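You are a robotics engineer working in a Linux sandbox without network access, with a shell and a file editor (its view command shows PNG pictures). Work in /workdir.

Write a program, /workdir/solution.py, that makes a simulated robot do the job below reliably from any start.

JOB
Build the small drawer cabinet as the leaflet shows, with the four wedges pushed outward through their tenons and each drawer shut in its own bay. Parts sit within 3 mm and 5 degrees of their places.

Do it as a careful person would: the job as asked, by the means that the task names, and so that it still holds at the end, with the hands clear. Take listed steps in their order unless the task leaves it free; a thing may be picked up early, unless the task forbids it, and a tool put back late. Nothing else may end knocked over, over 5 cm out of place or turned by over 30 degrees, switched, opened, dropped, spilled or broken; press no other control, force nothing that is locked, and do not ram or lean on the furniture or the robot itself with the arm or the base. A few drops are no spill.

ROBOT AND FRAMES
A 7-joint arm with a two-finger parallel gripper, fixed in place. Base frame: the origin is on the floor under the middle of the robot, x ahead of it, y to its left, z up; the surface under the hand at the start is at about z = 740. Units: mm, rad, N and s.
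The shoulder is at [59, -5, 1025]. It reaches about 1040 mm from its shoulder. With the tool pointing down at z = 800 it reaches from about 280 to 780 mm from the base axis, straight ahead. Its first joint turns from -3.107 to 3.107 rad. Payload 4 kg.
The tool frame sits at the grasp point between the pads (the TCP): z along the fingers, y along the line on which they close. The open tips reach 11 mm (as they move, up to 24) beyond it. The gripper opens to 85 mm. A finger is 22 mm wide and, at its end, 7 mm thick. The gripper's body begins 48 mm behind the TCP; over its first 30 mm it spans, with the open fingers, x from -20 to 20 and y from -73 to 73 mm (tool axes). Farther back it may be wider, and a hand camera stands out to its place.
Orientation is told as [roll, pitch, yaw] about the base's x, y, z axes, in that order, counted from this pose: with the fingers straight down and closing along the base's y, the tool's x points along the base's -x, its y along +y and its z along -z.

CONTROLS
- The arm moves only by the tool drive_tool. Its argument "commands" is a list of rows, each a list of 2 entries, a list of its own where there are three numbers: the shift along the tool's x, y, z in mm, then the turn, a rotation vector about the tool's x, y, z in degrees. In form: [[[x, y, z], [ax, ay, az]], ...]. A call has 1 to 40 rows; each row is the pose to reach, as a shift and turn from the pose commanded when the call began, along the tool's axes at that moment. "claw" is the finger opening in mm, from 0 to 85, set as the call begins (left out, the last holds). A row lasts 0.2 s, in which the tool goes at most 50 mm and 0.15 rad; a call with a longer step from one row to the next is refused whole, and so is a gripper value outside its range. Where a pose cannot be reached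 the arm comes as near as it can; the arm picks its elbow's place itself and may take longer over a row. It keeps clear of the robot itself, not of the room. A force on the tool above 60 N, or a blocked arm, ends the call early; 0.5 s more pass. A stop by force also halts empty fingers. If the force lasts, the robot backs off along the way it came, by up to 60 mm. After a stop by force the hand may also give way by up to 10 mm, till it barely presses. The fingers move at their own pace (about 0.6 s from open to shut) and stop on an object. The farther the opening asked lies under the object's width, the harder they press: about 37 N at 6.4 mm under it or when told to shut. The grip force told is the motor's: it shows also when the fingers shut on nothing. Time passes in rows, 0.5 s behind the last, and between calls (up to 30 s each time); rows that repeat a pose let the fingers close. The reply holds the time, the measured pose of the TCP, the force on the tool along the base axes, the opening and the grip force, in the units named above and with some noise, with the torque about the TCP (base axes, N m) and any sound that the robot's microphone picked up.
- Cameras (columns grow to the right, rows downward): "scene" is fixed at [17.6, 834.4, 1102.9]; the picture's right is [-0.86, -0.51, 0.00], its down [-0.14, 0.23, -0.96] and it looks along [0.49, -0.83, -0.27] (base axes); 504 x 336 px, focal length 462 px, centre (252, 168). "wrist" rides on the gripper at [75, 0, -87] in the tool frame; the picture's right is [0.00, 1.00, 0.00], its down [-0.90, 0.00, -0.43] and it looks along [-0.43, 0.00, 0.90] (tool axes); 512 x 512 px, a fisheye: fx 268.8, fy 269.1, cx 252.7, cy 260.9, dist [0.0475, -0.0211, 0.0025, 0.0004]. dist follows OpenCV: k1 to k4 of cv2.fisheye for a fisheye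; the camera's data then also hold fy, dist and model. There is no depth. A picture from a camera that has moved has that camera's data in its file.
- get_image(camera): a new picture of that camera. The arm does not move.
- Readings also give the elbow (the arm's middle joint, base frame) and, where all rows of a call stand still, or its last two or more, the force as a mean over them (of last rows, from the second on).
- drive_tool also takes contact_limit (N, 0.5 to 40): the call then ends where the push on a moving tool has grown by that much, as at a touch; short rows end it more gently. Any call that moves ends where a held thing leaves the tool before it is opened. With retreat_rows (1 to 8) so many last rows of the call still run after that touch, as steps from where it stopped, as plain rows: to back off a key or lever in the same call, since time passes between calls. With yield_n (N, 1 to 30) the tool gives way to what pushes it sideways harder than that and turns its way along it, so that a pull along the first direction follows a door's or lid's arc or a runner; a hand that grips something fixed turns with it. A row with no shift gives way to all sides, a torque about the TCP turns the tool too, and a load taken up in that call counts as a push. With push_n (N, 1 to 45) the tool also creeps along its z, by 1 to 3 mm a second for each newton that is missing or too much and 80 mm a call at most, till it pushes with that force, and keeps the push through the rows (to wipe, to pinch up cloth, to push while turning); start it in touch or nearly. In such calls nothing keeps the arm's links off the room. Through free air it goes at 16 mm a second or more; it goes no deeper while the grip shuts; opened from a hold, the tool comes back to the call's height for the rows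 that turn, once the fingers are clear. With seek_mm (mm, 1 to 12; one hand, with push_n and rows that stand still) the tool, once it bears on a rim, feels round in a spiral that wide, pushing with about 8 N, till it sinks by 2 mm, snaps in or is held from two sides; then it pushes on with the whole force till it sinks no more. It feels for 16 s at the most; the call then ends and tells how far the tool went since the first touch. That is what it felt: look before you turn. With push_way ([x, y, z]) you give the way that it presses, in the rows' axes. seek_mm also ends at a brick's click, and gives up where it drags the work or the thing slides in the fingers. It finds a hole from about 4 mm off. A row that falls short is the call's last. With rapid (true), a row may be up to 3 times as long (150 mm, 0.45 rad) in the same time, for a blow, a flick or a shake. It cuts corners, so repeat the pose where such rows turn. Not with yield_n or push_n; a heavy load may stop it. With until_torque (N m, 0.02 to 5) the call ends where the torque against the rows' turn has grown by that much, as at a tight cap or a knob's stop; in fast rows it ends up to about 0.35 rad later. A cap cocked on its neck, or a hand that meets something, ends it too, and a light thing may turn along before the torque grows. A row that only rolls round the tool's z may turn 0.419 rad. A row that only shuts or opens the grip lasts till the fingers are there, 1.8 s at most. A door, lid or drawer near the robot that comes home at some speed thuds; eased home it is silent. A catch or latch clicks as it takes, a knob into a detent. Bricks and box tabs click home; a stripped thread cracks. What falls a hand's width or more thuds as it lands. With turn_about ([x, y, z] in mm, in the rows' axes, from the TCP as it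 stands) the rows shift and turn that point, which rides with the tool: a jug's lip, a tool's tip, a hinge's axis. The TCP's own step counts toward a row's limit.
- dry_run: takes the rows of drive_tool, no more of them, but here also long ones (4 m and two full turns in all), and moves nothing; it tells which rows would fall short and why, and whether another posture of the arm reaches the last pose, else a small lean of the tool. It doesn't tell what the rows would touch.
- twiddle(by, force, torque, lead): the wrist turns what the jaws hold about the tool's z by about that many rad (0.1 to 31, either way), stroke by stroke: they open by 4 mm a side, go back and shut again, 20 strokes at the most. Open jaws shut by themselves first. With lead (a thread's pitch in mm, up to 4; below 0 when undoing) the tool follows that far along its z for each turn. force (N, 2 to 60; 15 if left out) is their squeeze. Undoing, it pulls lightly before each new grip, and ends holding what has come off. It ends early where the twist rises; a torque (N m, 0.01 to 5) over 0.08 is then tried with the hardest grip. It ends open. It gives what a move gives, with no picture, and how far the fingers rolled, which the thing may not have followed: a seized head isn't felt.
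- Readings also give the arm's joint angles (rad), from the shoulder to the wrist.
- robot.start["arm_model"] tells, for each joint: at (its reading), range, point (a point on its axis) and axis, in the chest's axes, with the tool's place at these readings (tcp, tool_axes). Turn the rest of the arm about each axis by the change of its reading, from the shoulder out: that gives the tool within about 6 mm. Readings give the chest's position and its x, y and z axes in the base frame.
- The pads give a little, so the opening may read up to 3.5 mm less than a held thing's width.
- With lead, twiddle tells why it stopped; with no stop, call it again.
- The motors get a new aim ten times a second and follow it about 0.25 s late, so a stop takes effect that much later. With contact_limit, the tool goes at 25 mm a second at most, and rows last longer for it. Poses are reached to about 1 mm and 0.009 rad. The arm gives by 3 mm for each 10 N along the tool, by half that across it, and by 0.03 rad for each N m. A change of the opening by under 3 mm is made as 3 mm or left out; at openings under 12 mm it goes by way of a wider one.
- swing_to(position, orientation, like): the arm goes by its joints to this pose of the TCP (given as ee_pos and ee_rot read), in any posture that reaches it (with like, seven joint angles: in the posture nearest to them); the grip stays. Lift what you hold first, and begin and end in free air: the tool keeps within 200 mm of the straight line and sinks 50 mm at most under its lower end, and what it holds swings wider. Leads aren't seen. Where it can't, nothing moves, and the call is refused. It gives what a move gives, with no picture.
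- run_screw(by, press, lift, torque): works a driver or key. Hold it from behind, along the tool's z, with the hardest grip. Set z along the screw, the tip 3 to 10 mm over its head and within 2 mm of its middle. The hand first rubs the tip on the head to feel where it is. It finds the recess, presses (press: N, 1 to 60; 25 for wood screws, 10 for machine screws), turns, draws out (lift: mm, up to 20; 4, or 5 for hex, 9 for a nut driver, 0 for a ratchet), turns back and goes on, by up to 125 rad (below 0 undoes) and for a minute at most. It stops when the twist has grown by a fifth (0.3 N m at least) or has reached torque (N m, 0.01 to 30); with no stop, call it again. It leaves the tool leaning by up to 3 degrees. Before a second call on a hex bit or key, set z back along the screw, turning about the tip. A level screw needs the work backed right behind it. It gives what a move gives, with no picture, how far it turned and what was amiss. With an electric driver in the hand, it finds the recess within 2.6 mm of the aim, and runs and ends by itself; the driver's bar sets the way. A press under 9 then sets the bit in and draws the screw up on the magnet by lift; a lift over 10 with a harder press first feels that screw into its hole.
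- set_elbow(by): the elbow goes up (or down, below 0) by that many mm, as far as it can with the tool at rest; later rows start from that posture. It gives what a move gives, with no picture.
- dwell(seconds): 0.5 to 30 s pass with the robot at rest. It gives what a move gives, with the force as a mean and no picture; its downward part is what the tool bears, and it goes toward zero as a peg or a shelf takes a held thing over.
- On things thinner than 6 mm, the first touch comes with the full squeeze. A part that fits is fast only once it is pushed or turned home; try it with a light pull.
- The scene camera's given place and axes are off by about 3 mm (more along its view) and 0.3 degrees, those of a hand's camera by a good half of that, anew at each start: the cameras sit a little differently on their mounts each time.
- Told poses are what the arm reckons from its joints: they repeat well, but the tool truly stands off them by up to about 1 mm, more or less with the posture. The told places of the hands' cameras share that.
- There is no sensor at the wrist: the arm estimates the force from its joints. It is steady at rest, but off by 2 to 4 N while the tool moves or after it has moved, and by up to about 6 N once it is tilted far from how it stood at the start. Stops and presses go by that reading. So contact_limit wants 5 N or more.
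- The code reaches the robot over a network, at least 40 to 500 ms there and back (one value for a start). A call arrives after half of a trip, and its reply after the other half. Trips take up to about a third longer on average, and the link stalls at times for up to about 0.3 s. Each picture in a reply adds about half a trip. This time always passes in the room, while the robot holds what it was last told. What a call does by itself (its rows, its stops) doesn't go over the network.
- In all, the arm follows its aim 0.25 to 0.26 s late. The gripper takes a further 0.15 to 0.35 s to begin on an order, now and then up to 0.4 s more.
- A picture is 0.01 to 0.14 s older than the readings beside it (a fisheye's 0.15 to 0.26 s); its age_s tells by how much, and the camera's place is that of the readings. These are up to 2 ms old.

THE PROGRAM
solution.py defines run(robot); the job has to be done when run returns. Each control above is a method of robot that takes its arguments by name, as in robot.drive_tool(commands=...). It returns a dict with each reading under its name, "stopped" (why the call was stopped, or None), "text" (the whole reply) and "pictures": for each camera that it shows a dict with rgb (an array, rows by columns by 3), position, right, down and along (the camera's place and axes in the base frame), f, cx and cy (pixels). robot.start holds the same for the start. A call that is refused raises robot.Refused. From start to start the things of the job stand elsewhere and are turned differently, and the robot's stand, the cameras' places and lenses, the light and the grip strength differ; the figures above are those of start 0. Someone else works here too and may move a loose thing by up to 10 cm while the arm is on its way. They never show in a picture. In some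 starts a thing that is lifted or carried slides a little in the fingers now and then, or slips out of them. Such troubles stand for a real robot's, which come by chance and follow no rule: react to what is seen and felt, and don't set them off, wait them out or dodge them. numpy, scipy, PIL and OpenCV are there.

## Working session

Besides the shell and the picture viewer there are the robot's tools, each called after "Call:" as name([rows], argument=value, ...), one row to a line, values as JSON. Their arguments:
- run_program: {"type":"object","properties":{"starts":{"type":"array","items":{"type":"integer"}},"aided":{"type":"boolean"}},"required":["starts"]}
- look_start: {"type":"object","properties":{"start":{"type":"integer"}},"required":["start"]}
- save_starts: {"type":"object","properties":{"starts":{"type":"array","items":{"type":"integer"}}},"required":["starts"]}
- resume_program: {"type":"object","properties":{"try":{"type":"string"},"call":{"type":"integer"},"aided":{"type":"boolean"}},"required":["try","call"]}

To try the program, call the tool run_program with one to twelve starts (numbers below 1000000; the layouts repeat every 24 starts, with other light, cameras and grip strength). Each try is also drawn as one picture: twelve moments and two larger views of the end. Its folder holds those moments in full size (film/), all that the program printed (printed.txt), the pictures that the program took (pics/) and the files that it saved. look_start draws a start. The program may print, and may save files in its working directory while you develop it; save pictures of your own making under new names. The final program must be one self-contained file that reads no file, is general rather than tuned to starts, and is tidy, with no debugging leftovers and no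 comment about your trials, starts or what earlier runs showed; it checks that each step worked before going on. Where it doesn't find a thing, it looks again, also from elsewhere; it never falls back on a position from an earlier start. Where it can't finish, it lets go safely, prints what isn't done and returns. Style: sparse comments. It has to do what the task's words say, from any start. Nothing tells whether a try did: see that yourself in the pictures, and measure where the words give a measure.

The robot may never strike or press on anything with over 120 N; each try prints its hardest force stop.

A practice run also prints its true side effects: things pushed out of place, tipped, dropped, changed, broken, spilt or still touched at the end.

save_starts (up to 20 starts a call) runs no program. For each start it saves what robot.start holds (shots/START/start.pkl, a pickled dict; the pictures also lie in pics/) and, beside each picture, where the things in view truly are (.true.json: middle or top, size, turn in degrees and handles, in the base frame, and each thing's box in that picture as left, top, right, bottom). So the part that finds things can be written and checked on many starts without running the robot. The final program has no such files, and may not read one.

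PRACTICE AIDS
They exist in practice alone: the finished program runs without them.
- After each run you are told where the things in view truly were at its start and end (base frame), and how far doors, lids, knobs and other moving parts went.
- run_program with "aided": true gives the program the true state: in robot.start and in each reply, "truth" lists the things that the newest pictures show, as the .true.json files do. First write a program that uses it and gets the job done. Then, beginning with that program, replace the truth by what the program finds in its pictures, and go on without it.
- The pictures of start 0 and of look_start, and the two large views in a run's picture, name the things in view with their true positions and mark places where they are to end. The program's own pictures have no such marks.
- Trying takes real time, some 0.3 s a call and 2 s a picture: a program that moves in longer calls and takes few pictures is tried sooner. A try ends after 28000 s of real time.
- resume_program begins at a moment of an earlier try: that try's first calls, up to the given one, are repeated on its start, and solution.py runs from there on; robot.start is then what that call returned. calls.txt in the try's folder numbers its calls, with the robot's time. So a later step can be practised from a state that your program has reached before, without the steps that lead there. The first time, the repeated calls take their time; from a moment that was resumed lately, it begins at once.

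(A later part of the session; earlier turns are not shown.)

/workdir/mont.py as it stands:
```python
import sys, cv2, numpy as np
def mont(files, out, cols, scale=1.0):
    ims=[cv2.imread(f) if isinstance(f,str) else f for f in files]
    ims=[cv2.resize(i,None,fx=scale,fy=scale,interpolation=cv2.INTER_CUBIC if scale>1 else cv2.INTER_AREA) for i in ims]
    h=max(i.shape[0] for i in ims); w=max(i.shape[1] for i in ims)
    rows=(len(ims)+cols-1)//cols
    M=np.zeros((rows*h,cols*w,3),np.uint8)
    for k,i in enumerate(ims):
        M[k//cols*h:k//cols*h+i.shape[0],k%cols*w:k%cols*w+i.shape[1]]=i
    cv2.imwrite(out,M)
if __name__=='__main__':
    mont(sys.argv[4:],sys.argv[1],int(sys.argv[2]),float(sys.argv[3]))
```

View /workdir/tmp/a.png

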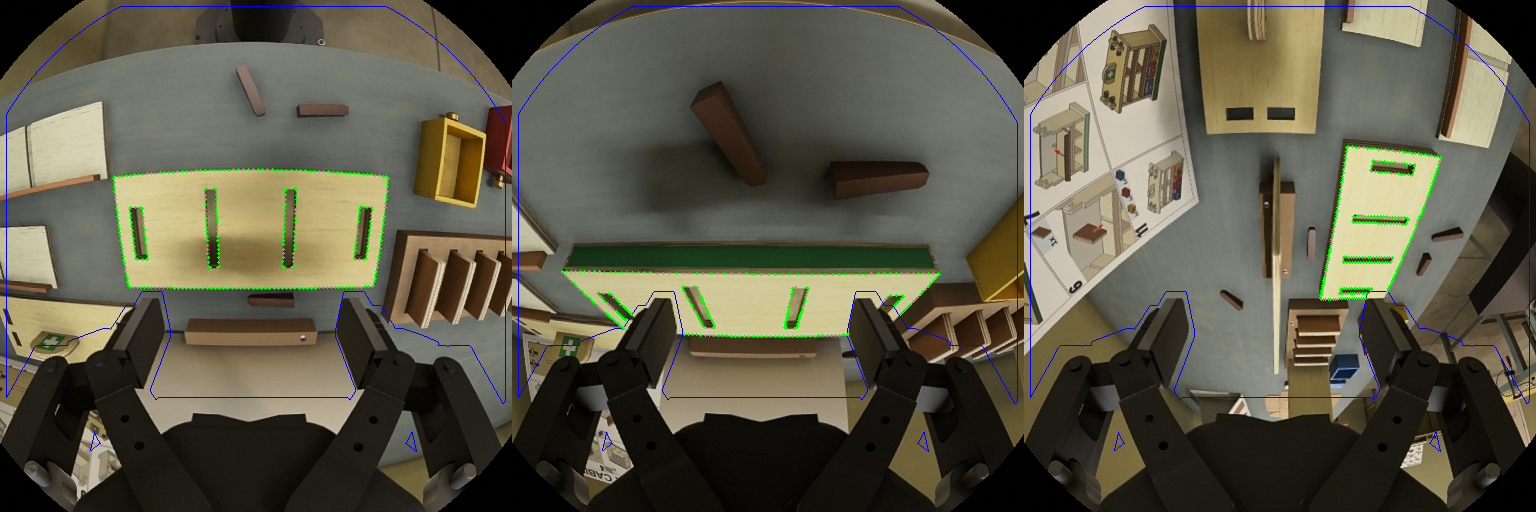

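```bash
cd /workdir; ls -la . src runs tmp; cat src/a_geom.py
```

```text
.:
total 68
drwxr-xr-x  8 agent agent 4096 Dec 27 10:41 .
drwxr-xr-x 22 root  root  4096 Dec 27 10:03 ..
-rw-r--r--  1 agent agent 1022 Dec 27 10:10 base0.py
-rw-r--r--  1 agent agent 2564 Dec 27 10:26 base1.py
-rw-r--r--  1 agent agent 1485 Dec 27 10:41 dev.py
-rw-r--r--  1 agent agent 1080 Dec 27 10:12 leaf.py
-rw-r--r--  1 agent agent 2623 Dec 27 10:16 lib0.py
-rw-r--r--  1 agent agent  622 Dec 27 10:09 mont.py
drwxr-xr-x  2 agent agent 4096 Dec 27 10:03 pics
drwxr-xr-x  8 agent agent 4096 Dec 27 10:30 runs
drwxr-xr-x 26 agent agent 4096 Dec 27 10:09 shots
-rw-r--r--  1 agent agent 4456 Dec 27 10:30 solution.py
drwxr-xr-x  2 agent agent 4096 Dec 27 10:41 src
drwxr-xr-x  3 agent agent 4096 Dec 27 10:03 start0
-rw-r--r--  1 agent agent  878 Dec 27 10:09 tab.py
drwxr-xr-x  2 agent agent 4096 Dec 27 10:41 tmp

runs:
total 32
drwxr-xr-x 8 agent agent 4096 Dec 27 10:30 .
drwxr-xr-x 8 agent agent 4096 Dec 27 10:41 ..
drwxr-xr-x 3 agent agent 4096 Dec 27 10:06 002_start1
drwxr-xr-x 4 agent agent 4096 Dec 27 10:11 004_start0
drwxr-xr-x 4 agent agent 4096 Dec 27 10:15 005_start0
drwxr-xr-x 4 agent agent 4096 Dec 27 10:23 006_start0
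drwxr-xr-x 4 agent agent 4096 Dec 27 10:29 007_start0
drwxr-xr-x 4 agent agent 4096 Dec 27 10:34 008_start0

src:
total 28
drwxr-xr-x 2 agent agent  4096 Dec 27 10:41 .
drwxr-xr-x 8 agent agent  4096 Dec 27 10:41 ..
-rw-r--r-- 1 agent agent  8052 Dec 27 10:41 a_geom.py
-rw-r--r-- 1 agent agent 10177 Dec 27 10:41 b_see.py

tmp:
total 9448
drwxr-xr-x 2 agent agent    4096 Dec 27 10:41 .
drwxr-xr-x 8 agent agent    4096 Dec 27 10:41 ..
-rw-r--r-- 1 agent agent 1042397 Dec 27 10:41 a.png
-rw-r--r-- 1 agent agent 4080132 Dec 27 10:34 b.png
-rw-r--r-- 1 agent agent 2055961 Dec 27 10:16 c.png
-rw-r--r-- 1 agent agent     528 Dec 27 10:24 k.py
-rw-r--r-- 1 agent agent 2465552 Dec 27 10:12 leaf.png
-rw-r--r-- 1 agent agent     256 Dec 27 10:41 mount0.npy
-rw-r--r-- 1 agent agent    1034 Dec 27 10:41 t1.py
-rw-r--r-- 1 agent agent    1164 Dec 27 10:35 v.py
"""Builds the small drawer cabinet: plinth, sides, back, dividers, shelves, top, wedges, drawers."""
import itertools

import cv2
import numpy as np
from scipy.spatial.transform import Rotation

TABLE = 740.0
X, Y, Z = np.eye(3)
DOWN = np.diag([1.0, -1.0, -1.0])
READ_ZERO = np.diag([-1.0, 1.0, -1.0])


# ---------------------------------------------------------------- geometry

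def spin(vector):
    return Rotation.from_rotvec(vector).as_matrix()


def frame(pos=(0, 0, 0), yaw=0.0, rot=None):
    T = np.eye(4)
    T[:3, :3] = spin(Z * np.radians(yaw)) if rot is None else rot
    T[:3, 3] = pos
    return T


def inv(T):
    return frame(-T[:3, :3].T @ T[:3, 3], rot=T[:3, :3].T)


def apply(T, points):
    return np.asarray(points, float) @ T[:3, :3].T + T[:3, 3]


def shifted(T, shift):
    return frame(T[:3, 3] + shift, rot=T[:3, :3])


def nudged(T, step, pivot=(0, 0, 0)):
    """T moved by a shift and a rotation vector along its own axes, about a point of its own."""
    R = spin(step[3:6])
    return T @ frame(np.add(step[:3], pivot) - R @ pivot, rot=R)


def yaw_of(T):
    return np.degrees(np.arctan2(T[1, 0], T[0, 0]))


def lean_of(T):
    return np.degrees(np.arccos(np.clip(T[2, 2], -1, 1)))


def apart(A, B, point=(0, 0, 0)):
    turn = Rotation.from_matrix(A[:3, :3].T @ B[:3, :3]).magnitude()
    return np.linalg.norm(apply(A, point) - apply(B, point)), np.degrees(turn)


def unit(v):
    return v / (np.linalg.norm(v, axis=-1, keepdims=True) + 1e-12)


def wrap(a):
    return (a + np.pi) % (2 * np.pi) - np.pi


def grid(*axes):
    return np.stack(np.meshgrid(*axes, indexing='ij'), -1).reshape(-1, len(axes)).astype(float)


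def span(lo, hi, step):
    return np.linspace(lo, hi, int(np.ceil((hi - lo) / step - 1e-6)) + 1)


class Boxes:
    """Oriented boxes, each given as (frame, (x0, x1, y0, y1, z0, z1))."""

    def __init__(self, items):
        limits = np.array([b for _, b in items], float).reshape(-1, 3, 2)
        frames = np.array([T for T, _ in items]).reshape(-1, 4, 4)
        self.axes = frames[:, :3, :3]
        self.half = (limits[:, :, 1] - limits[:, :, 0]) / 2
        self.mid = np.einsum('nij,nj->ni', self.axes, limits.mean(2)) + frames[:, :3, 3]

    def local(self, points, pick=slice(None)):
        return (points[None] - self.mid[pick, None]) @ self.axes[pick]

    def distance(self, points, pick=slice(None)):
        q = np.abs(self.local(points, pick)) - self.half[pick, None]
        return np.sqrt((np.maximum(q, 0) ** 2).sum(-1)) + np.minimum(q.max(-1), 0)

    def clearance(self, balls, enough=30.0):
        """The smallest gap to balls given as rows of x, y, z, radius."""
        best = enough
        for chunk in np.array_split(balls, max(1, len(balls) // 300)):
            mid = chunk[:, :3].mean(0)
            reach = (np.linalg.norm(chunk[:, :3] - mid, axis=1) + chunk[:, 3]).max()
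            pick = self.distance(mid[None])[:, 0] < reach + best
            if pick.any():
                best = min(best, (self.distance(chunk[:, :3], pick) - chunk[:, 3]).min())
        return best

    def hide(self, eye, points, grow=-0.25):
        """Which points can't be seen from the eye."""
        if not len(self.mid) or not len(points):
            return np.zeros(len(points), bool)
        origin = self.local(eye[None])
        way = self.local(points) - origin + 1e-9
        half = self.half[:, None] + grow
        a, b = (-half - origin) / way, (half - origin) / way
        enter, leave = np.minimum(a, b).max(-1), np.maximum(a, b).min(-1)
        return ((enter < leave) & (enter < 1) & (leave > 0)).any(0)


# ---------------------------------------------------------------- the gripper

def finger_joints(gap):
    """In the tool's y, z: the pivots and ends of one finger's links, and how far its tip reaches."""
    a = np.arcsin((gap / 2 - 5.5) / 57)
    pivot, crank = np.array([12.7, -77.5]), np.array([30.6, -84.0])
    knuckle = pivot + 57 * np.array([np.sin(a), np.cos(a)])
    outer = crank + 32.5 * np.array([np.cos(0.5 - a), np.sin(0.5 - a)])
    return pivot, knuckle, knuckle + (19.5, -5), outer, crank, knuckle[1] + 45


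def tip_reach(gap):
    return finger_joints(gap)[-1]


def finger_links(gap):
    """Bars of one finger: two ends in y, z, half the thickness and half the width."""
    pivot, knuckle, heel, outer, crank, tip = finger_joints(gap)
    face = gap / 2
    return [((face + 3.25, tip - 3.25), (face + 3.25, tip - 34), 3.25, 11),
            ((face + 9.5, tip - 10), (face + 9.5, tip - 42), 3.5, 7.5),
            (knuckle, pivot, 6.5, 19), (knuckle, heel, 6.5, 14), (heel, outer, 7, 14), (outer, crank, 8, 8)]


def gripper_balls(gap):
    balls = []
    for a, b, r, width in finger_links(gap):
        steps = span(0, 1, 1.7 * r / np.linalg.norm(np.subtract(b, a)))
        for t, x in grid(steps, span(r - width, width - r, 1.9 * r)):
            y, z = np.add(a, t * np.subtract(b, a))
            balls += [(x, y, z, r), (x, -y, z, r)]
    balls += [(x, y, -62, 11) for x in (-8, 8) for y in (-12, 0, 12)]
    balls += [(0, y, -85, 20) for y in (-23, 0, 23)]
    balls += [(26 * np.cos(a), 26 * np.sin(a), -115, 14) for a in np.arange(10) * np.pi / 5]
    balls += [(0, 0, -z, 42) for z in range(140, 330, 25)]
    balls += [(-45, y, -z, 12) for y in (-9, 9) for z in (94, 107, 120)]
    balls += [(x, y, z, 10) for x, z in ((74, -102), (87, -97), (80, -114), (93, -109)) for y in (-6, 6)]
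    balls += [(55, 0, -120, 11)] + [(x, y, -150, 21) for x in (52, 80) for y in (-27, 0, 27)]
    return np.array(balls, float)


# ---------------------------------------------------------------- the parts

class Shape:
    """Solid boxes and sampled edges. A pale edge is brighter on its face's side."""

    def __init__(self, *boxes, step=4.0):
        self.boxes, self.step, self.samples = list(boxes), step, np.zeros((0, 13))
        self.limits = np.array(boxes, float).reshape(-1, 3, 2)
        self.lo, self.hi = self.limits[:, :, 0].min(0), self.limits[:, :, 1].max(0)
        self.middle = (self.lo + self.hi) / 2

    def edge(self, a, b, normal, pale=False):
        """Seen from outside, the face lies to the left of the way from a to b."""
        a, b = np.array(a, float), np.array(b, float)
        length = np.linalg.norm(b - a)
        count = max(2, round(length / self.step))
        along = unit(b - a)
        rest = np.r_[along, np.cross(along, normal), normal, pale]
        ends = min(1.5, length / 4) / length
        rows = [np.r_[a + t * (b - a), rest] for t in np.linspace(ends, 1 - ends, count)]
        self.samples = np.vstack([self.samples, rows])

    def face(self, points, normal, pale=False, hole=False, skip=()):
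        points = np.array(points, float)
        following = np.roll(points, -1, 0)
        forward = (np.cross(points, following).sum(0) @ normal > 0) != hole
        for k, (a, b) in enumerate(zip(points, following)):
            if k not in skip:
                self.edge(*((a, b) if forward else (b, a)), normal, pale)

    def flat(self, x0, x1, y0, y1, z, **how):
        self.face([(x0, y0, z), (x1, y0, z), (x1, y1, z), (x0, y1, z)], Z, **how)

    def balls(self):
        balls = []
        for limits in self.limits:
            r = min(6.0, np.ptp(limits, axis=1).min() / 2)
            centres = grid(*[span(lo + r, hi - r, 14) for lo, hi in limits])
            balls.append(np.c_[centres, np.full(len(centres), r)])
        return np.vstack(balls)


def plinth_shape():
    s = Shape((-125, 125, -55, 55, 0, 24))
    s.flat(-125, 125, -55, 55, 24, pale=True)
    for k in (-1, 1):
        s.flat(105 * k - 6.4, 105 * k + 6.4, -25.4, 25.4, 24, pale=True, hole=True)
        s.flat(34.5 * k - 4.9, 34.5 * k + 4.9, -39.4, 33.4, 24, pale=True, hole=True)
    return s


def top_shape():
    s = Shape((-125, 125, -55, 55, 0, 12), (-33, 33, -6, 6, 12, 42), (-20, 20, -6, 6, 42, 57))
    s.flat(-125, 125, -55, 55, 12, pale=True)
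    for x, y in grid((-105, 105), (-20, 20)):
        s.flat(x - 6.4, x + 6.4, y - 13.4, y + 13.4, 12, pale=True, hole=True)
    return s
```

```bash
cd /workdir; cat src/b_see.py; cat dev.py; cat lib0.py
```

```text
# ---------------------------------------------------------------- pictures

class View:
    """A picture of the hand camera. mount corrects the camera's told place."""

    def __init__(self, picture, tool, gap, mount):
        self.lens = picture['f'], picture['fy'], picture['cx'], picture['cy'], np.asarray(picture['dist'])
        axes = np.array([picture[k] for k in ('right', 'down', 'along')], float).T
        self.told = frame(picture['position'], rot=Rotation.from_matrix(axes).as_matrix())
        self.tool, self.gap, self.mount = tool, gap, mount
        self.rgb = np.asarray(picture['rgb'], np.float32)
        r, g, b = cv2.split(cv2.GaussianBlur(self.rgb, (0, 0), 0.6))
        self.tones = cv2.merge([(r + g + b) / 3, r - g, (r + g) / 2 - b])
        self.open = self.unmasked()

    @property
    def camera(self):
        return self.told @ self.mount

    @property
    def eye(self):
        return self.camera[:3, 3]

    def project(self, points):
        fx, fy, cx, cy, k = self.lens
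        c = apply(inv(self.camera), points)
        r = np.hypot(c[..., 0], c[..., 1]) + 1e-9
        t = np.minimum(np.arctan2(r, c[..., 2]), 1.5)
        t2 = t * t
        scale = t * (1 + t2 * (k[0] + t2 * (k[1] + t2 * (k[2] + t2 * k[3])))) / r
        return np.stack([cx + fx * scale * c[..., 0], cy + fy * scale * c[..., 1]], -1)

    def unmasked(self):
        """The pixels that neither the lens's rim nor the gripper covers."""
        mask = np.zeros(self.rgb.shape[:2], np.uint8)
        cv2.circle(mask, (round(self.lens[2]), round(self.lens[3])), 292, 1, -1)
        mask[:3], mask[-3:], mask[:, :3], mask[:, -3:] = 0, 0, 0, 0
        solids = [[(x, y, z) for x in (-20, 20) for y, z in ((-22, -50), (22, -50), (-45, -85), (45, -85))]]
        for a, b, r, width in finger_links(min(self.gap, 85)):
            along = unit(np.subtract(b, a)) * r
            across = np.array([along[1], -along[0]])
            ends = [end + k * across for end in (a - along, b + along) for k in (-1, 1)]
            solids += [[(x, side * y, z) for x in (-width, width) for y, z in ends] for side in (-1, 1)]
        for corners in np.array(solids, float):
            points = np.vstack([corners, (corners[:, None] + corners).reshape(-1, 3) / 2])
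            hull = cv2.convexHull(self.project(apply(self.tool, points)).round().astype(np.int32))
            cv2.fillConvexPoly(mask, hull, 0)
        return cv2.erode(mask, np.ones((7, 7), np.uint8))

    def sample(self, image, uv, smooth=True):
        flat = np.asarray(uv, np.float32).reshape(-1, 2)
        padded = np.vstack([flat, np.zeros((-len(flat) % 512, 2), np.float32)]).reshape(-1, 512, 2)
        out = cv2.remap(image, padded, None, cv2.INTER_LINEAR if smooth else cv2.INTER_NEAREST)
        return out.reshape(-1, *image.shape[2:])[:len(flat)].reshape(*uv.shape[:-1], *image.shape[2:])

    def sees(self, points, solids):
        seen = self.sample(self.open, self.project(points), False) > 0
        seen[seen] = ~solids.hide(self.eye, points[seen])
        return seen


class Edges:
    """The edge strength across each visible edge sample of a shape, within reach pixels."""
    STEP = 0.5

    def __init__(self, view, shape, T, others, reach):
        self.view, s = view, shape.samples
        points = apply(T, s[:, :3])
        along, out, normal = (s[:, k:k + 3] @ T[:3, :3].T for k in (3, 6, 9))
        facing = (unit(view.eye - points) * normal).sum(1) > 0.06
        solids = Boxes([(T, b) for b in shape.boxes] + others)
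        self.index = np.flatnonzero(facing)
        if len(self.index):
            self.index = self.index[view.sees(points[facing] + 0.1 * normal[facing], solids)]
        self.count = len(self.index)
        if not self.count:
            return
        self.points, along, out = points[self.index], along[self.index], out[self.index]
        self.uv = view.project(self.points)
        lens = np.stack([view.project(self.points + 0.1 * e) - self.uv for e in np.eye(3)], -1) * 10
        tangent = unit(np.einsum('nij,nj->ni', lens, along))
        across = tangent[:, ::-1] * (1, -1)
        across *= np.sign(np.einsum('ni,nij,nj->n', across, lens, out))[:, None]
        self.across, self.pull = across, np.einsum('ni,nij->nj', across, lens)
        self.offsets = np.arange(-reach, reach + 0.01, self.STEP)
        wide = np.arange(-reach - 0.5, reach + 0.51, self.STEP)
        uv = self.uv[:, None] + wide[:, None] * across[:, None]
        tones = sum(view.sample(view.tones, uv + k * tangent[:, None]) for k in (-1.3, 0, 1.3)) / 3
        fall = tones[:, :-2] - tones[:, 2:]
        pale = s[self.index, 12:13] > 0
        strength = np.where(pale, fall[..., 0] + 0.5 * fall[..., 2],
                            np.sqrt((fall ** 2) @ (1.0, 2.0, 1.5)))
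        self.strength = np.maximum(strength, 0) * view.sample(view.open, uv[:, 1:-1], False)
        self.level = 1.5 + 0.04 * tones[:, 1:-1, 0]

    def peaks(self):
        """For each offset: how much it counts as an edge, and the exact offset of that edge."""
        g = self.strength
        left, right = np.roll(g, 1, 1), np.roll(g, -1, 1)
        peak = (g >= left) & (g > right)
        peak[:, [0, -1]] = False
        exact = self.offsets + self.STEP * np.clip((right - left) / (2 * (2 * g - left - right) + 1e-6), -1, 1)
        nearby = cv2.dilate(g.astype(np.float32), np.ones((1, 11), np.uint8))
        return peak * g ** 2 / (g ** 2 + self.level ** 2) * g / (nearby + 1e-6), exact

    def match(self, width):
        """The offset to the likeliest edge of each sample, and its weight."""
        worth, exact = self.peaks()
        worth = worth * np.exp(-0.5 * (exact / width) ** 2)
        best, rows = worth.argmax(1), np.arange(self.count)
        return exact[rows, best], worth[rows, best]

    def jacobian(self, T, pivot):
        arm = self.points - apply(T, pivot)
        return np.hstack([self.pull @ T[:3, :3], np.cross(arm, self.pull) @ T[:3, :3]])


def spread(x=0.0, y=0.0, z=0.0, rx=0.0, ry=0.0, rz=0.0):
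    """How far a pose may be off along and about its own axes, in mm and degrees."""
    return np.r_[x, y, z, np.radians([rx, ry, rz])]


def edges_in(views, shape, T, others, reach):
    return [e for e in (Edges(v, shape, T, others, reach) for v in views) if e.count]


def search(views, shape, T, limits, others, pivot):
    """The best poses on a grid over the three loosest ways to move."""
    size = np.r_[1, 1, 1, np.full(3, np.linalg.norm(shape.hi - shape.lo) / 2)]
    loose = np.argsort(-limits * size)[:3]
    found = edges_in(views, shape, T, others, 2)
    if not found:
        return []
    J = np.vstack([e.jacobian(T, pivot) for e in found])[:, loose]
    pixels = np.percentile(np.abs(J), 90, axis=0) * limits[loose]
    steps = grid(*[np.linspace(-1, 1, 2 * int(np.clip(np.ceil(p / 1.5), 1, 9)) + 1) for p in pixels])
    steps *= limits[loose]
    reach = int(np.clip(pixels.sum(), 4, 40))
    worth = np.vstack([e.peaks()[0] for e in edges_in(views, shape, T, others, reach)]).astype(np.float32)
    blur = max(2.0, pixels.max() / 5)
    worth = np.minimum(cv2.GaussianBlur(worth, (0, 1), blur) * blur * 2.5, 1)
    rows = np.arange(0, len(J), max(1, len(J) // 250))
    at = np.clip(np.rint((steps @ J[rows].T + reach) / Edges.STEP).astype(int), 0, worth.shape[1] - 1)
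    score, poses = worth[rows, at].mean(1), []
    for _ in range(2):
        best = steps[score.argmax()]
        step = np.zeros(6)
        step[loose] = best
        poses.append(nudged(T, step, pivot))
        score[np.sqrt((((steps - best) @ J[rows].T) ** 2).mean(1)) < 3] = -1
    return poses


class Fit:
    """A shape's pose, refined until its edges lie on those in the pictures."""

    def __init__(self, views, shape, T, limits, others=(), pivot=None, coarse=True):
        self.views, self.shape, self.others, self.limits = views, shape, list(others), limits
        self.pivot = shape.middle if pivot is None else np.array(pivot, float)
        self.prior = T
        starts = [T] + (search(views, shape, T, limits, self.others, self.pivot) if coarse else [])
        self.score, self.count, self.T, self.doubt = max((self.refine(s) for s in starts), key=lambda r: r[0])

    def refine(self, T):
        free = self.limits > 0
        stiff = 4 / self.limits[free] ** 2
        for width in (2.5, 1.8, 1.2, 0.9, 0.7):
            found = edges_in(self.views, self.shape, T, self.others, 6 if width > 1.5 else 4)
            if sum(e.count for e in found) < 8:
                return 0.0, 0, T, self.limits
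            J = np.vstack([e.jacobian(T, self.pivot) for e in found])[:, free]
            offset, worth = np.hstack([e.match(width) for e in found])
            back = inv(T) @ self.prior
            home = np.r_[apply(back, self.pivot) - self.pivot, Rotation.from_matrix(back[:3, :3]).as_rotvec()]
            normal = J.T @ (J * worth[:, None]) + np.diag(stiff)
            step = np.zeros(6)
            step[free] = np.linalg.solve(normal, J.T @ (offset * worth) + stiff * home[free])
            T = nudged(T, step, self.pivot)
        doubt = np.zeros(6)
        doubt[free] = np.sqrt(np.diag(np.linalg.inv(normal)))
        return worth.mean(), len(worth), T, doubt


def calibrate(views, shape, T, others):
    """Corrects the camera's mount, which the views share, from a flat part seen from several sides."""
    mount, total = views[0].mount, np.zeros(10)
    stiff = 1 / np.r_[50, 50, 0.7, 1, 2, 2, 3, 0.004, 0.004, 0.004] ** 2
    for width in (7, 5, 4, 3, 2, 1.5, 1, 1, 0.8):
        found = edges_in(views, shape, T, others, 12 if width > 2 else 5)
        J = np.vstack([np.hstack([e.jacobian(T, shape.middle)[:, [0, 1, 2, 5]],
                                  -e.jacobian(e.view.camera, (0, 0, 0))]) for e in found])
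        offset, worth = np.hstack([e.match(width) for e in found])
        weight = worth * 0.2
        step = np.linalg.solve(J.T @ (J * weight[:, None]) + np.diag(stiff), J.T @ (offset * weight) - stiff * total)
        total += step
        T = nudged(T, np.r_[step[:3], 0, 0, step[3]], shape.middle)
        mount[:] = nudged(mount, step[4:])
    return T, min(e.match(1.0)[1].mean() for e in found)
import glob, json, os, pickle, sys, time
src=''.join(open(f).read() for f in sorted(glob.glob('/workdir/src/*.py')))
exec(compile(src,'src','exec'),globals())
np.set_printoptions(precision=2,suppress=True,linewidth=170)
from mont import mont
from lib0 import loadpic
CAM=frame((75,0,-87),rot=np.array([[0,1,0],[-0.9015,0,-0.4328],[-0.4328,0,0.9015]]).T)
def oldview(f,gap,mount):
    p=loadpic(f); ax=np.array([p[k] for k in('right','down','along')]).T
    return View(p,frame(p['position'],rot=ax)@inv(CAM),gap,mount)
def draw(v,items,scale=2,crop=None,others=(),gain=1.0):
    rgb=255*(v.rgb/255)**(1/gain)
    im=cv2.resize(np.clip(rgb,0,255).astype(np.uint8)[:,:,::-1],None,fx=scale,fy=scale,interpolation=cv2.INTER_CUBIC).copy()
    cs,_=cv2.findContours(v.open,cv2.RETR_LIST,cv2.CHAIN_APPROX_NONE)
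    cv2.drawContours(im,[c*scale for c in cs],-1,(255,0,0),1)
    alluv=[]
    for shape,T in items:
        e=Edges(v,shape,T,list(others),4)
        if not e.count: continue
        o,w=e.match(1.0); alluv.append(e.uv)
        for uv,ww in zip(e.uv,w):
            cv2.circle(im,tuple(((uv+0.5)*scale-0.5).round().astype(int).tolist()),1,(0,255,0) if ww>0.4 else (0,0,255),-1)
    if crop and alluv:
        u=np.vstack(alluv); c=(u.min(0)+u.max(0))/2; c=np.clip(c,crop/2,512-crop/2); x0,y0=((c-crop/2)*scale).astype(int)
        im=im[y0:y0+crop*scale,x0:x0+crop*scale]
    return im
def pose(T): return np.r_[T[:3,3],np.degrees(Rotation.from_matrix(T[:3,:3]).as_euler('xyz'))]
import numpy as np, cv2, pickle, json
from scipy.spatial.transform import Rotation as Rot
R0=np.diag([-1.,1.,-1.])
def rays(pic,uv):
    uv=np.asarray(uv,float).reshape(-1,2)
    if pic.get('model')=='fisheye':
        x=(uv[:,0]-pic['cx'])/pic['f']; y=(uv[:,1]-pic['cy'])/pic['fy']
        td=np.hypot(x,y)+1e-12; t=td.copy(); k=pic['dist']
        for _ in range(8):
            t2=t*t
            t-= (t*(1+t2*(k[0]+t2*(k[1]+t2*(k[2]+t2*k[3]))))-td)/(1+t2*(3*k[0]+t2*(5*k[1]+t2*(7*k[2]+t2*9*k[3]))))
        d=np.c_[x/td*np.sin(t),y/td*np.sin(t),np.cos(t)]
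    else:
        d=np.c_[(uv[:,0]-pic['cx'])/pic['f'],(uv[:,1]-pic['cy'])/pic['f'],np.ones(len(uv))]
        d/=np.linalg.norm(d,axis=1)[:,None]
    return d@np.array([pic['right'],pic['down'],pic['along']])
def project(pic,P):
    P=np.asarray(P,float); sh=P.shape[:-1]
    c=(P.reshape(-1,3)-pic['position'])@np.array([pic['right'],pic['down'],pic['along']]).T
    if pic.get('model')=='fisheye':
        r=np.hypot(c[:,0],c[:,1])+1e-12; t=np.arctan2(r,c[:,2]); t2=t*t; k=pic['dist']
        td=t*(1+t2*(k[0]+t2*(k[1]+t2*(k[2]+t2*k[3]))))
        uv=np.c_[pic['cx']+pic['f']*td*c[:,0]/r,pic['cy']+pic['fy']*td*c[:,1]/r]
    else:
        uv=np.c_[pic['cx']+pic['f']*c[:,0]/c[:,2],pic['cy']+pic['f']*c[:,1]/c[:,2]]
    return uv.reshape(sh+(2,))
def onz(pic,uv,z):
    d=rays(pic,uv); p=np.array(pic['position'])
    return p+d*((z-p[2])/d[:,2])[:,None]
def loadpic(f):
    d=json.load(open(f[:-4]+'.json')); d={k:(np.array(v) if isinstance(v,list) else v) for k,v in d.items()}
    d['rgb']=cv2.imread(f)[:,:,::-1].copy(); return d
def tri(pics,uvs):
    A=np.zeros((3,3)); b=np.zeros(3)
    for p,uv in zip(pics,uvs):
        d=rays(p,uv)[0]; M=np.eye(3)-np.outer(d,d); A+=M; b+=M@p['position']
    return np.linalg.solve(A,b)
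def ortho(p,o,u,v,ur,vr,S=8,tick=10,gain=1.0):
    o,u,v=[np.array(a,float) for a in (o,u,v)]
    U,V=np.meshgrid(np.arange(ur[0]*S,ur[1]*S)/S,np.arange(vr[0]*S,vr[1]*S)/S)
    uv=project(p,o+U[...,None]*u+V[...,None]*v).astype(np.float32)
    im=cv2.remap(p['rgb'][:,:,::-1],uv[...,0],uv[...,1],cv2.INTER_CUBIC)
    im=np.clip(255*(im/255.)**(1/gain),0,255).astype(np.uint8).copy()
    for a in range(int(np.ceil(ur[0]/tick))*tick,int(ur[1]),tick):
        x=int((a-ur[0])*S); cv2.putText(im,str(a),(x-10,12),0,0.4,(255,255,0),1)
        for b in range(int(np.ceil(vr[0]/tick))*tick,int(vr[1]),tick):
            y=int((b-vr[0])*S); cv2.drawMarker(im,(x,y),(255,0,255),0,5,1)
    for b in range(int(np.ceil(vr[0]/tick))*tick,int(vr[1]),tick):
        cv2.putText(im,str(b),(0,int((b-vr[0])*S)+4),0,0.4,(255,255,0),1)
    return im
```

```bash
cd /workdir; cat base1.py; cat tab.py; cat mont.py
```

```text
import numpy as np, cv2, pickle
from scipy.spatial.transform import Rotation as Rot
np.set_printoptions(precision=2,suppress=True,linewidth=170)
R0=np.diag([-1.,1.,-1.])
def rot(r=0,p=0,y=0):
    return Rot.from_euler('xyz',[r,p,y],degrees=True).as_matrix()@R0
def rz(a): c,s=np.cos(a),np.sin(a); return np.array([[c,-s,0],[s,c,0],[0,0,1]])
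def ry(a): c,s=np.cos(a),np.sin(a); return np.array([[c,0,s],[0,1,0],[-s,0,c]])
S=np.array([60,0,1024.9]);L1,L2,L3=420.8,314.4,309.5
def ik(p,R,psi=0):
    W=np.array(p)-L3*R[:,2]; v=W-S; d=np.linalg.norm(v); u=v/d
    c=(d*d-L1*L1-L2*L2)/(2*L1*L2)
    if abs(c)>1: return None
    q4=np.arccos(c); a=(d*d+L1*L1-L2*L2)/(2*d); h=np.sqrt(L1*L1-a*a)
    n=np.cross([0,0,1],u); n/=np.linalg.norm(n); up=np.cross(u,n)
    w=np.cos(psi)*up+np.sin(psi)*n
    z3=(a*u+h*w)/L1; y3=np.cross(w,u); R3=np.c_[np.cross(y3,z3),y3,z3]
    def zyz(M): return np.arctan2(M[1,2],M[0,2]),np.arccos(np.clip(M[2,2],-1,1)),np.arctan2(M[2,1],-M[2,0])
    q1,q2,q3=zyz(R3)
    if abs(q3)>np.pi/2: q1=(q1+2*np.pi)%(2*np.pi)-np.pi; q2=-q2; q3=(q3+2*np.pi)%(2*np.pi)-np.pi
    q5,q6,q7=zyz((R3@ry(q4)).T@R@np.diag([-1,-1,1]))
    return np.array([q1,q2,-q3,q4,-q5,q6,-q7])
class Arm:
    def __init__(s,robot):
        s.r=robot; s.take(robot.start)
    def take(s,d):
        s.d=d; s.p=np.array(d['ee_pos'],float); s.R=Rot.from_euler('xyz',d['ee_rot']).as_matrix()@R0; s.q=np.array(d['joint angles'])
        return d
    def rep(s,t,p,R):
        d=s.d
        print(t,np.round(p,1),'err',s.p-p,np.degrees(Rot.from_matrix(s.R@R.T).as_rotvec()),d['stopped'],d['force'],d['clock'],s.q)
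    def move(s,p,R=None,step=40,hold=0,**kw):
        R=s.R if R is None else R
        dp=s.R.T@(np.array(p,float)-s.p); rv=Rot.from_matrix(s.R.T@R).as_rotvec()
        n=int(max(1,np.ceil(np.linalg.norm(dp)/step),np.ceil(np.linalg.norm(rv)/0.13)))
        rows=[[(dp*k/n).tolist(),np.degrees(rv*k/n).tolist()] for k in list(range(1,n+1))+[n]*hold]
        d=s.take(s.r.drive_tool(commands=rows,**kw)); s.rep('move',p,R)
        return d
    def swing(s,p,R,psi=0):
        q=ik(p,R,psi); print('like',q)
        try: s.take(s.r.swing_to(position=list(map(float,p)),orientation=Rot.from_matrix(R@R0).as_euler('xyz').tolist(),like=q.tolist()))
        except s.r.Refused as e: print('refused',e)
        s.rep('swing',p,R)
    def claw(s,w):
        d=s.take(s.r.drive_tool(commands=[[[0,0,0],[0,0,0]]],claw=w)); print('claw',w,d['finger_gap'],d['grasp_force'],d['clock'])
    def pic(s,cam='wrist'):
        d=s.r.get_image(camera=cam); return d['pictures'][cam]
import json,pickle,numpy as np,sys
for s in range(24):
    T={}
    d=pickle.load(open(f'shots/{s}/start.pkl','rb'))
    L=[]
    for c in ('scene','wrist'):
        for t in json.load(open(f'shots/{s}/pics/000_{c}.true.json'))['things']:
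            k=(t['name'],tuple(t['centre']))
            if k not in T: T[k]=t
    r=[t for t in T.values() if t['name']=='left cabinet side'][0]
    r2=[t for t in T.values() if t['name']=='right cabinet side'][0]
    a=np.radians(r['yaw']+90); R=np.array([[np.cos(a),np.sin(a)],[-np.sin(a),np.cos(a)]])
    print(s,'rot',r['yaw']+90,'ee',d['ee_pos'],'z',r['foot_top_z'], 'cam',d['pictures']['scene']['position'],'q',d['joint angles'])
    print('   ',' | '.join('%s %d,%d,%d'%(t['name'].split()[0][:4]+t['name'].split()[-1][:4],*(R@t['centre'][:2]),(t['yaw']-r['yaw']-90+180)%360-180) for t in T.values() if 'divider' not in t['name']))
import sys, cv2, numpy as np
def mont(files, out, cols, scale=1.0):
    ims=[cv2.imread(f) if isinstance(f,str) else f for f in files]
    ims=[cv2.resize(i,None,fx=scale,fy=scale,interpolation=cv2.INTER_CUBIC if scale>1 else cv2.INTER_AREA) for i in ims]
    h=max(i.shape[0] for i in ims); w=max(i.shape[1] for i in ims)
    rows=(len(ims)+cols-1)//cols
    M=np.zeros((rows*h,cols*w,3),np.uint8)
    for k,i in enumerate(ims):
        M[k//cols*h:k//cols*h+i.shape[0],k%cols*w:k%cols*w+i.shape[1]]=i
    cv2.imwrite(out,M)
if __name__=='__main__':
    mont(sys.argv[4:],sys.argv[1],int(sys.argv[2]),float(sys.argv[3]))
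```

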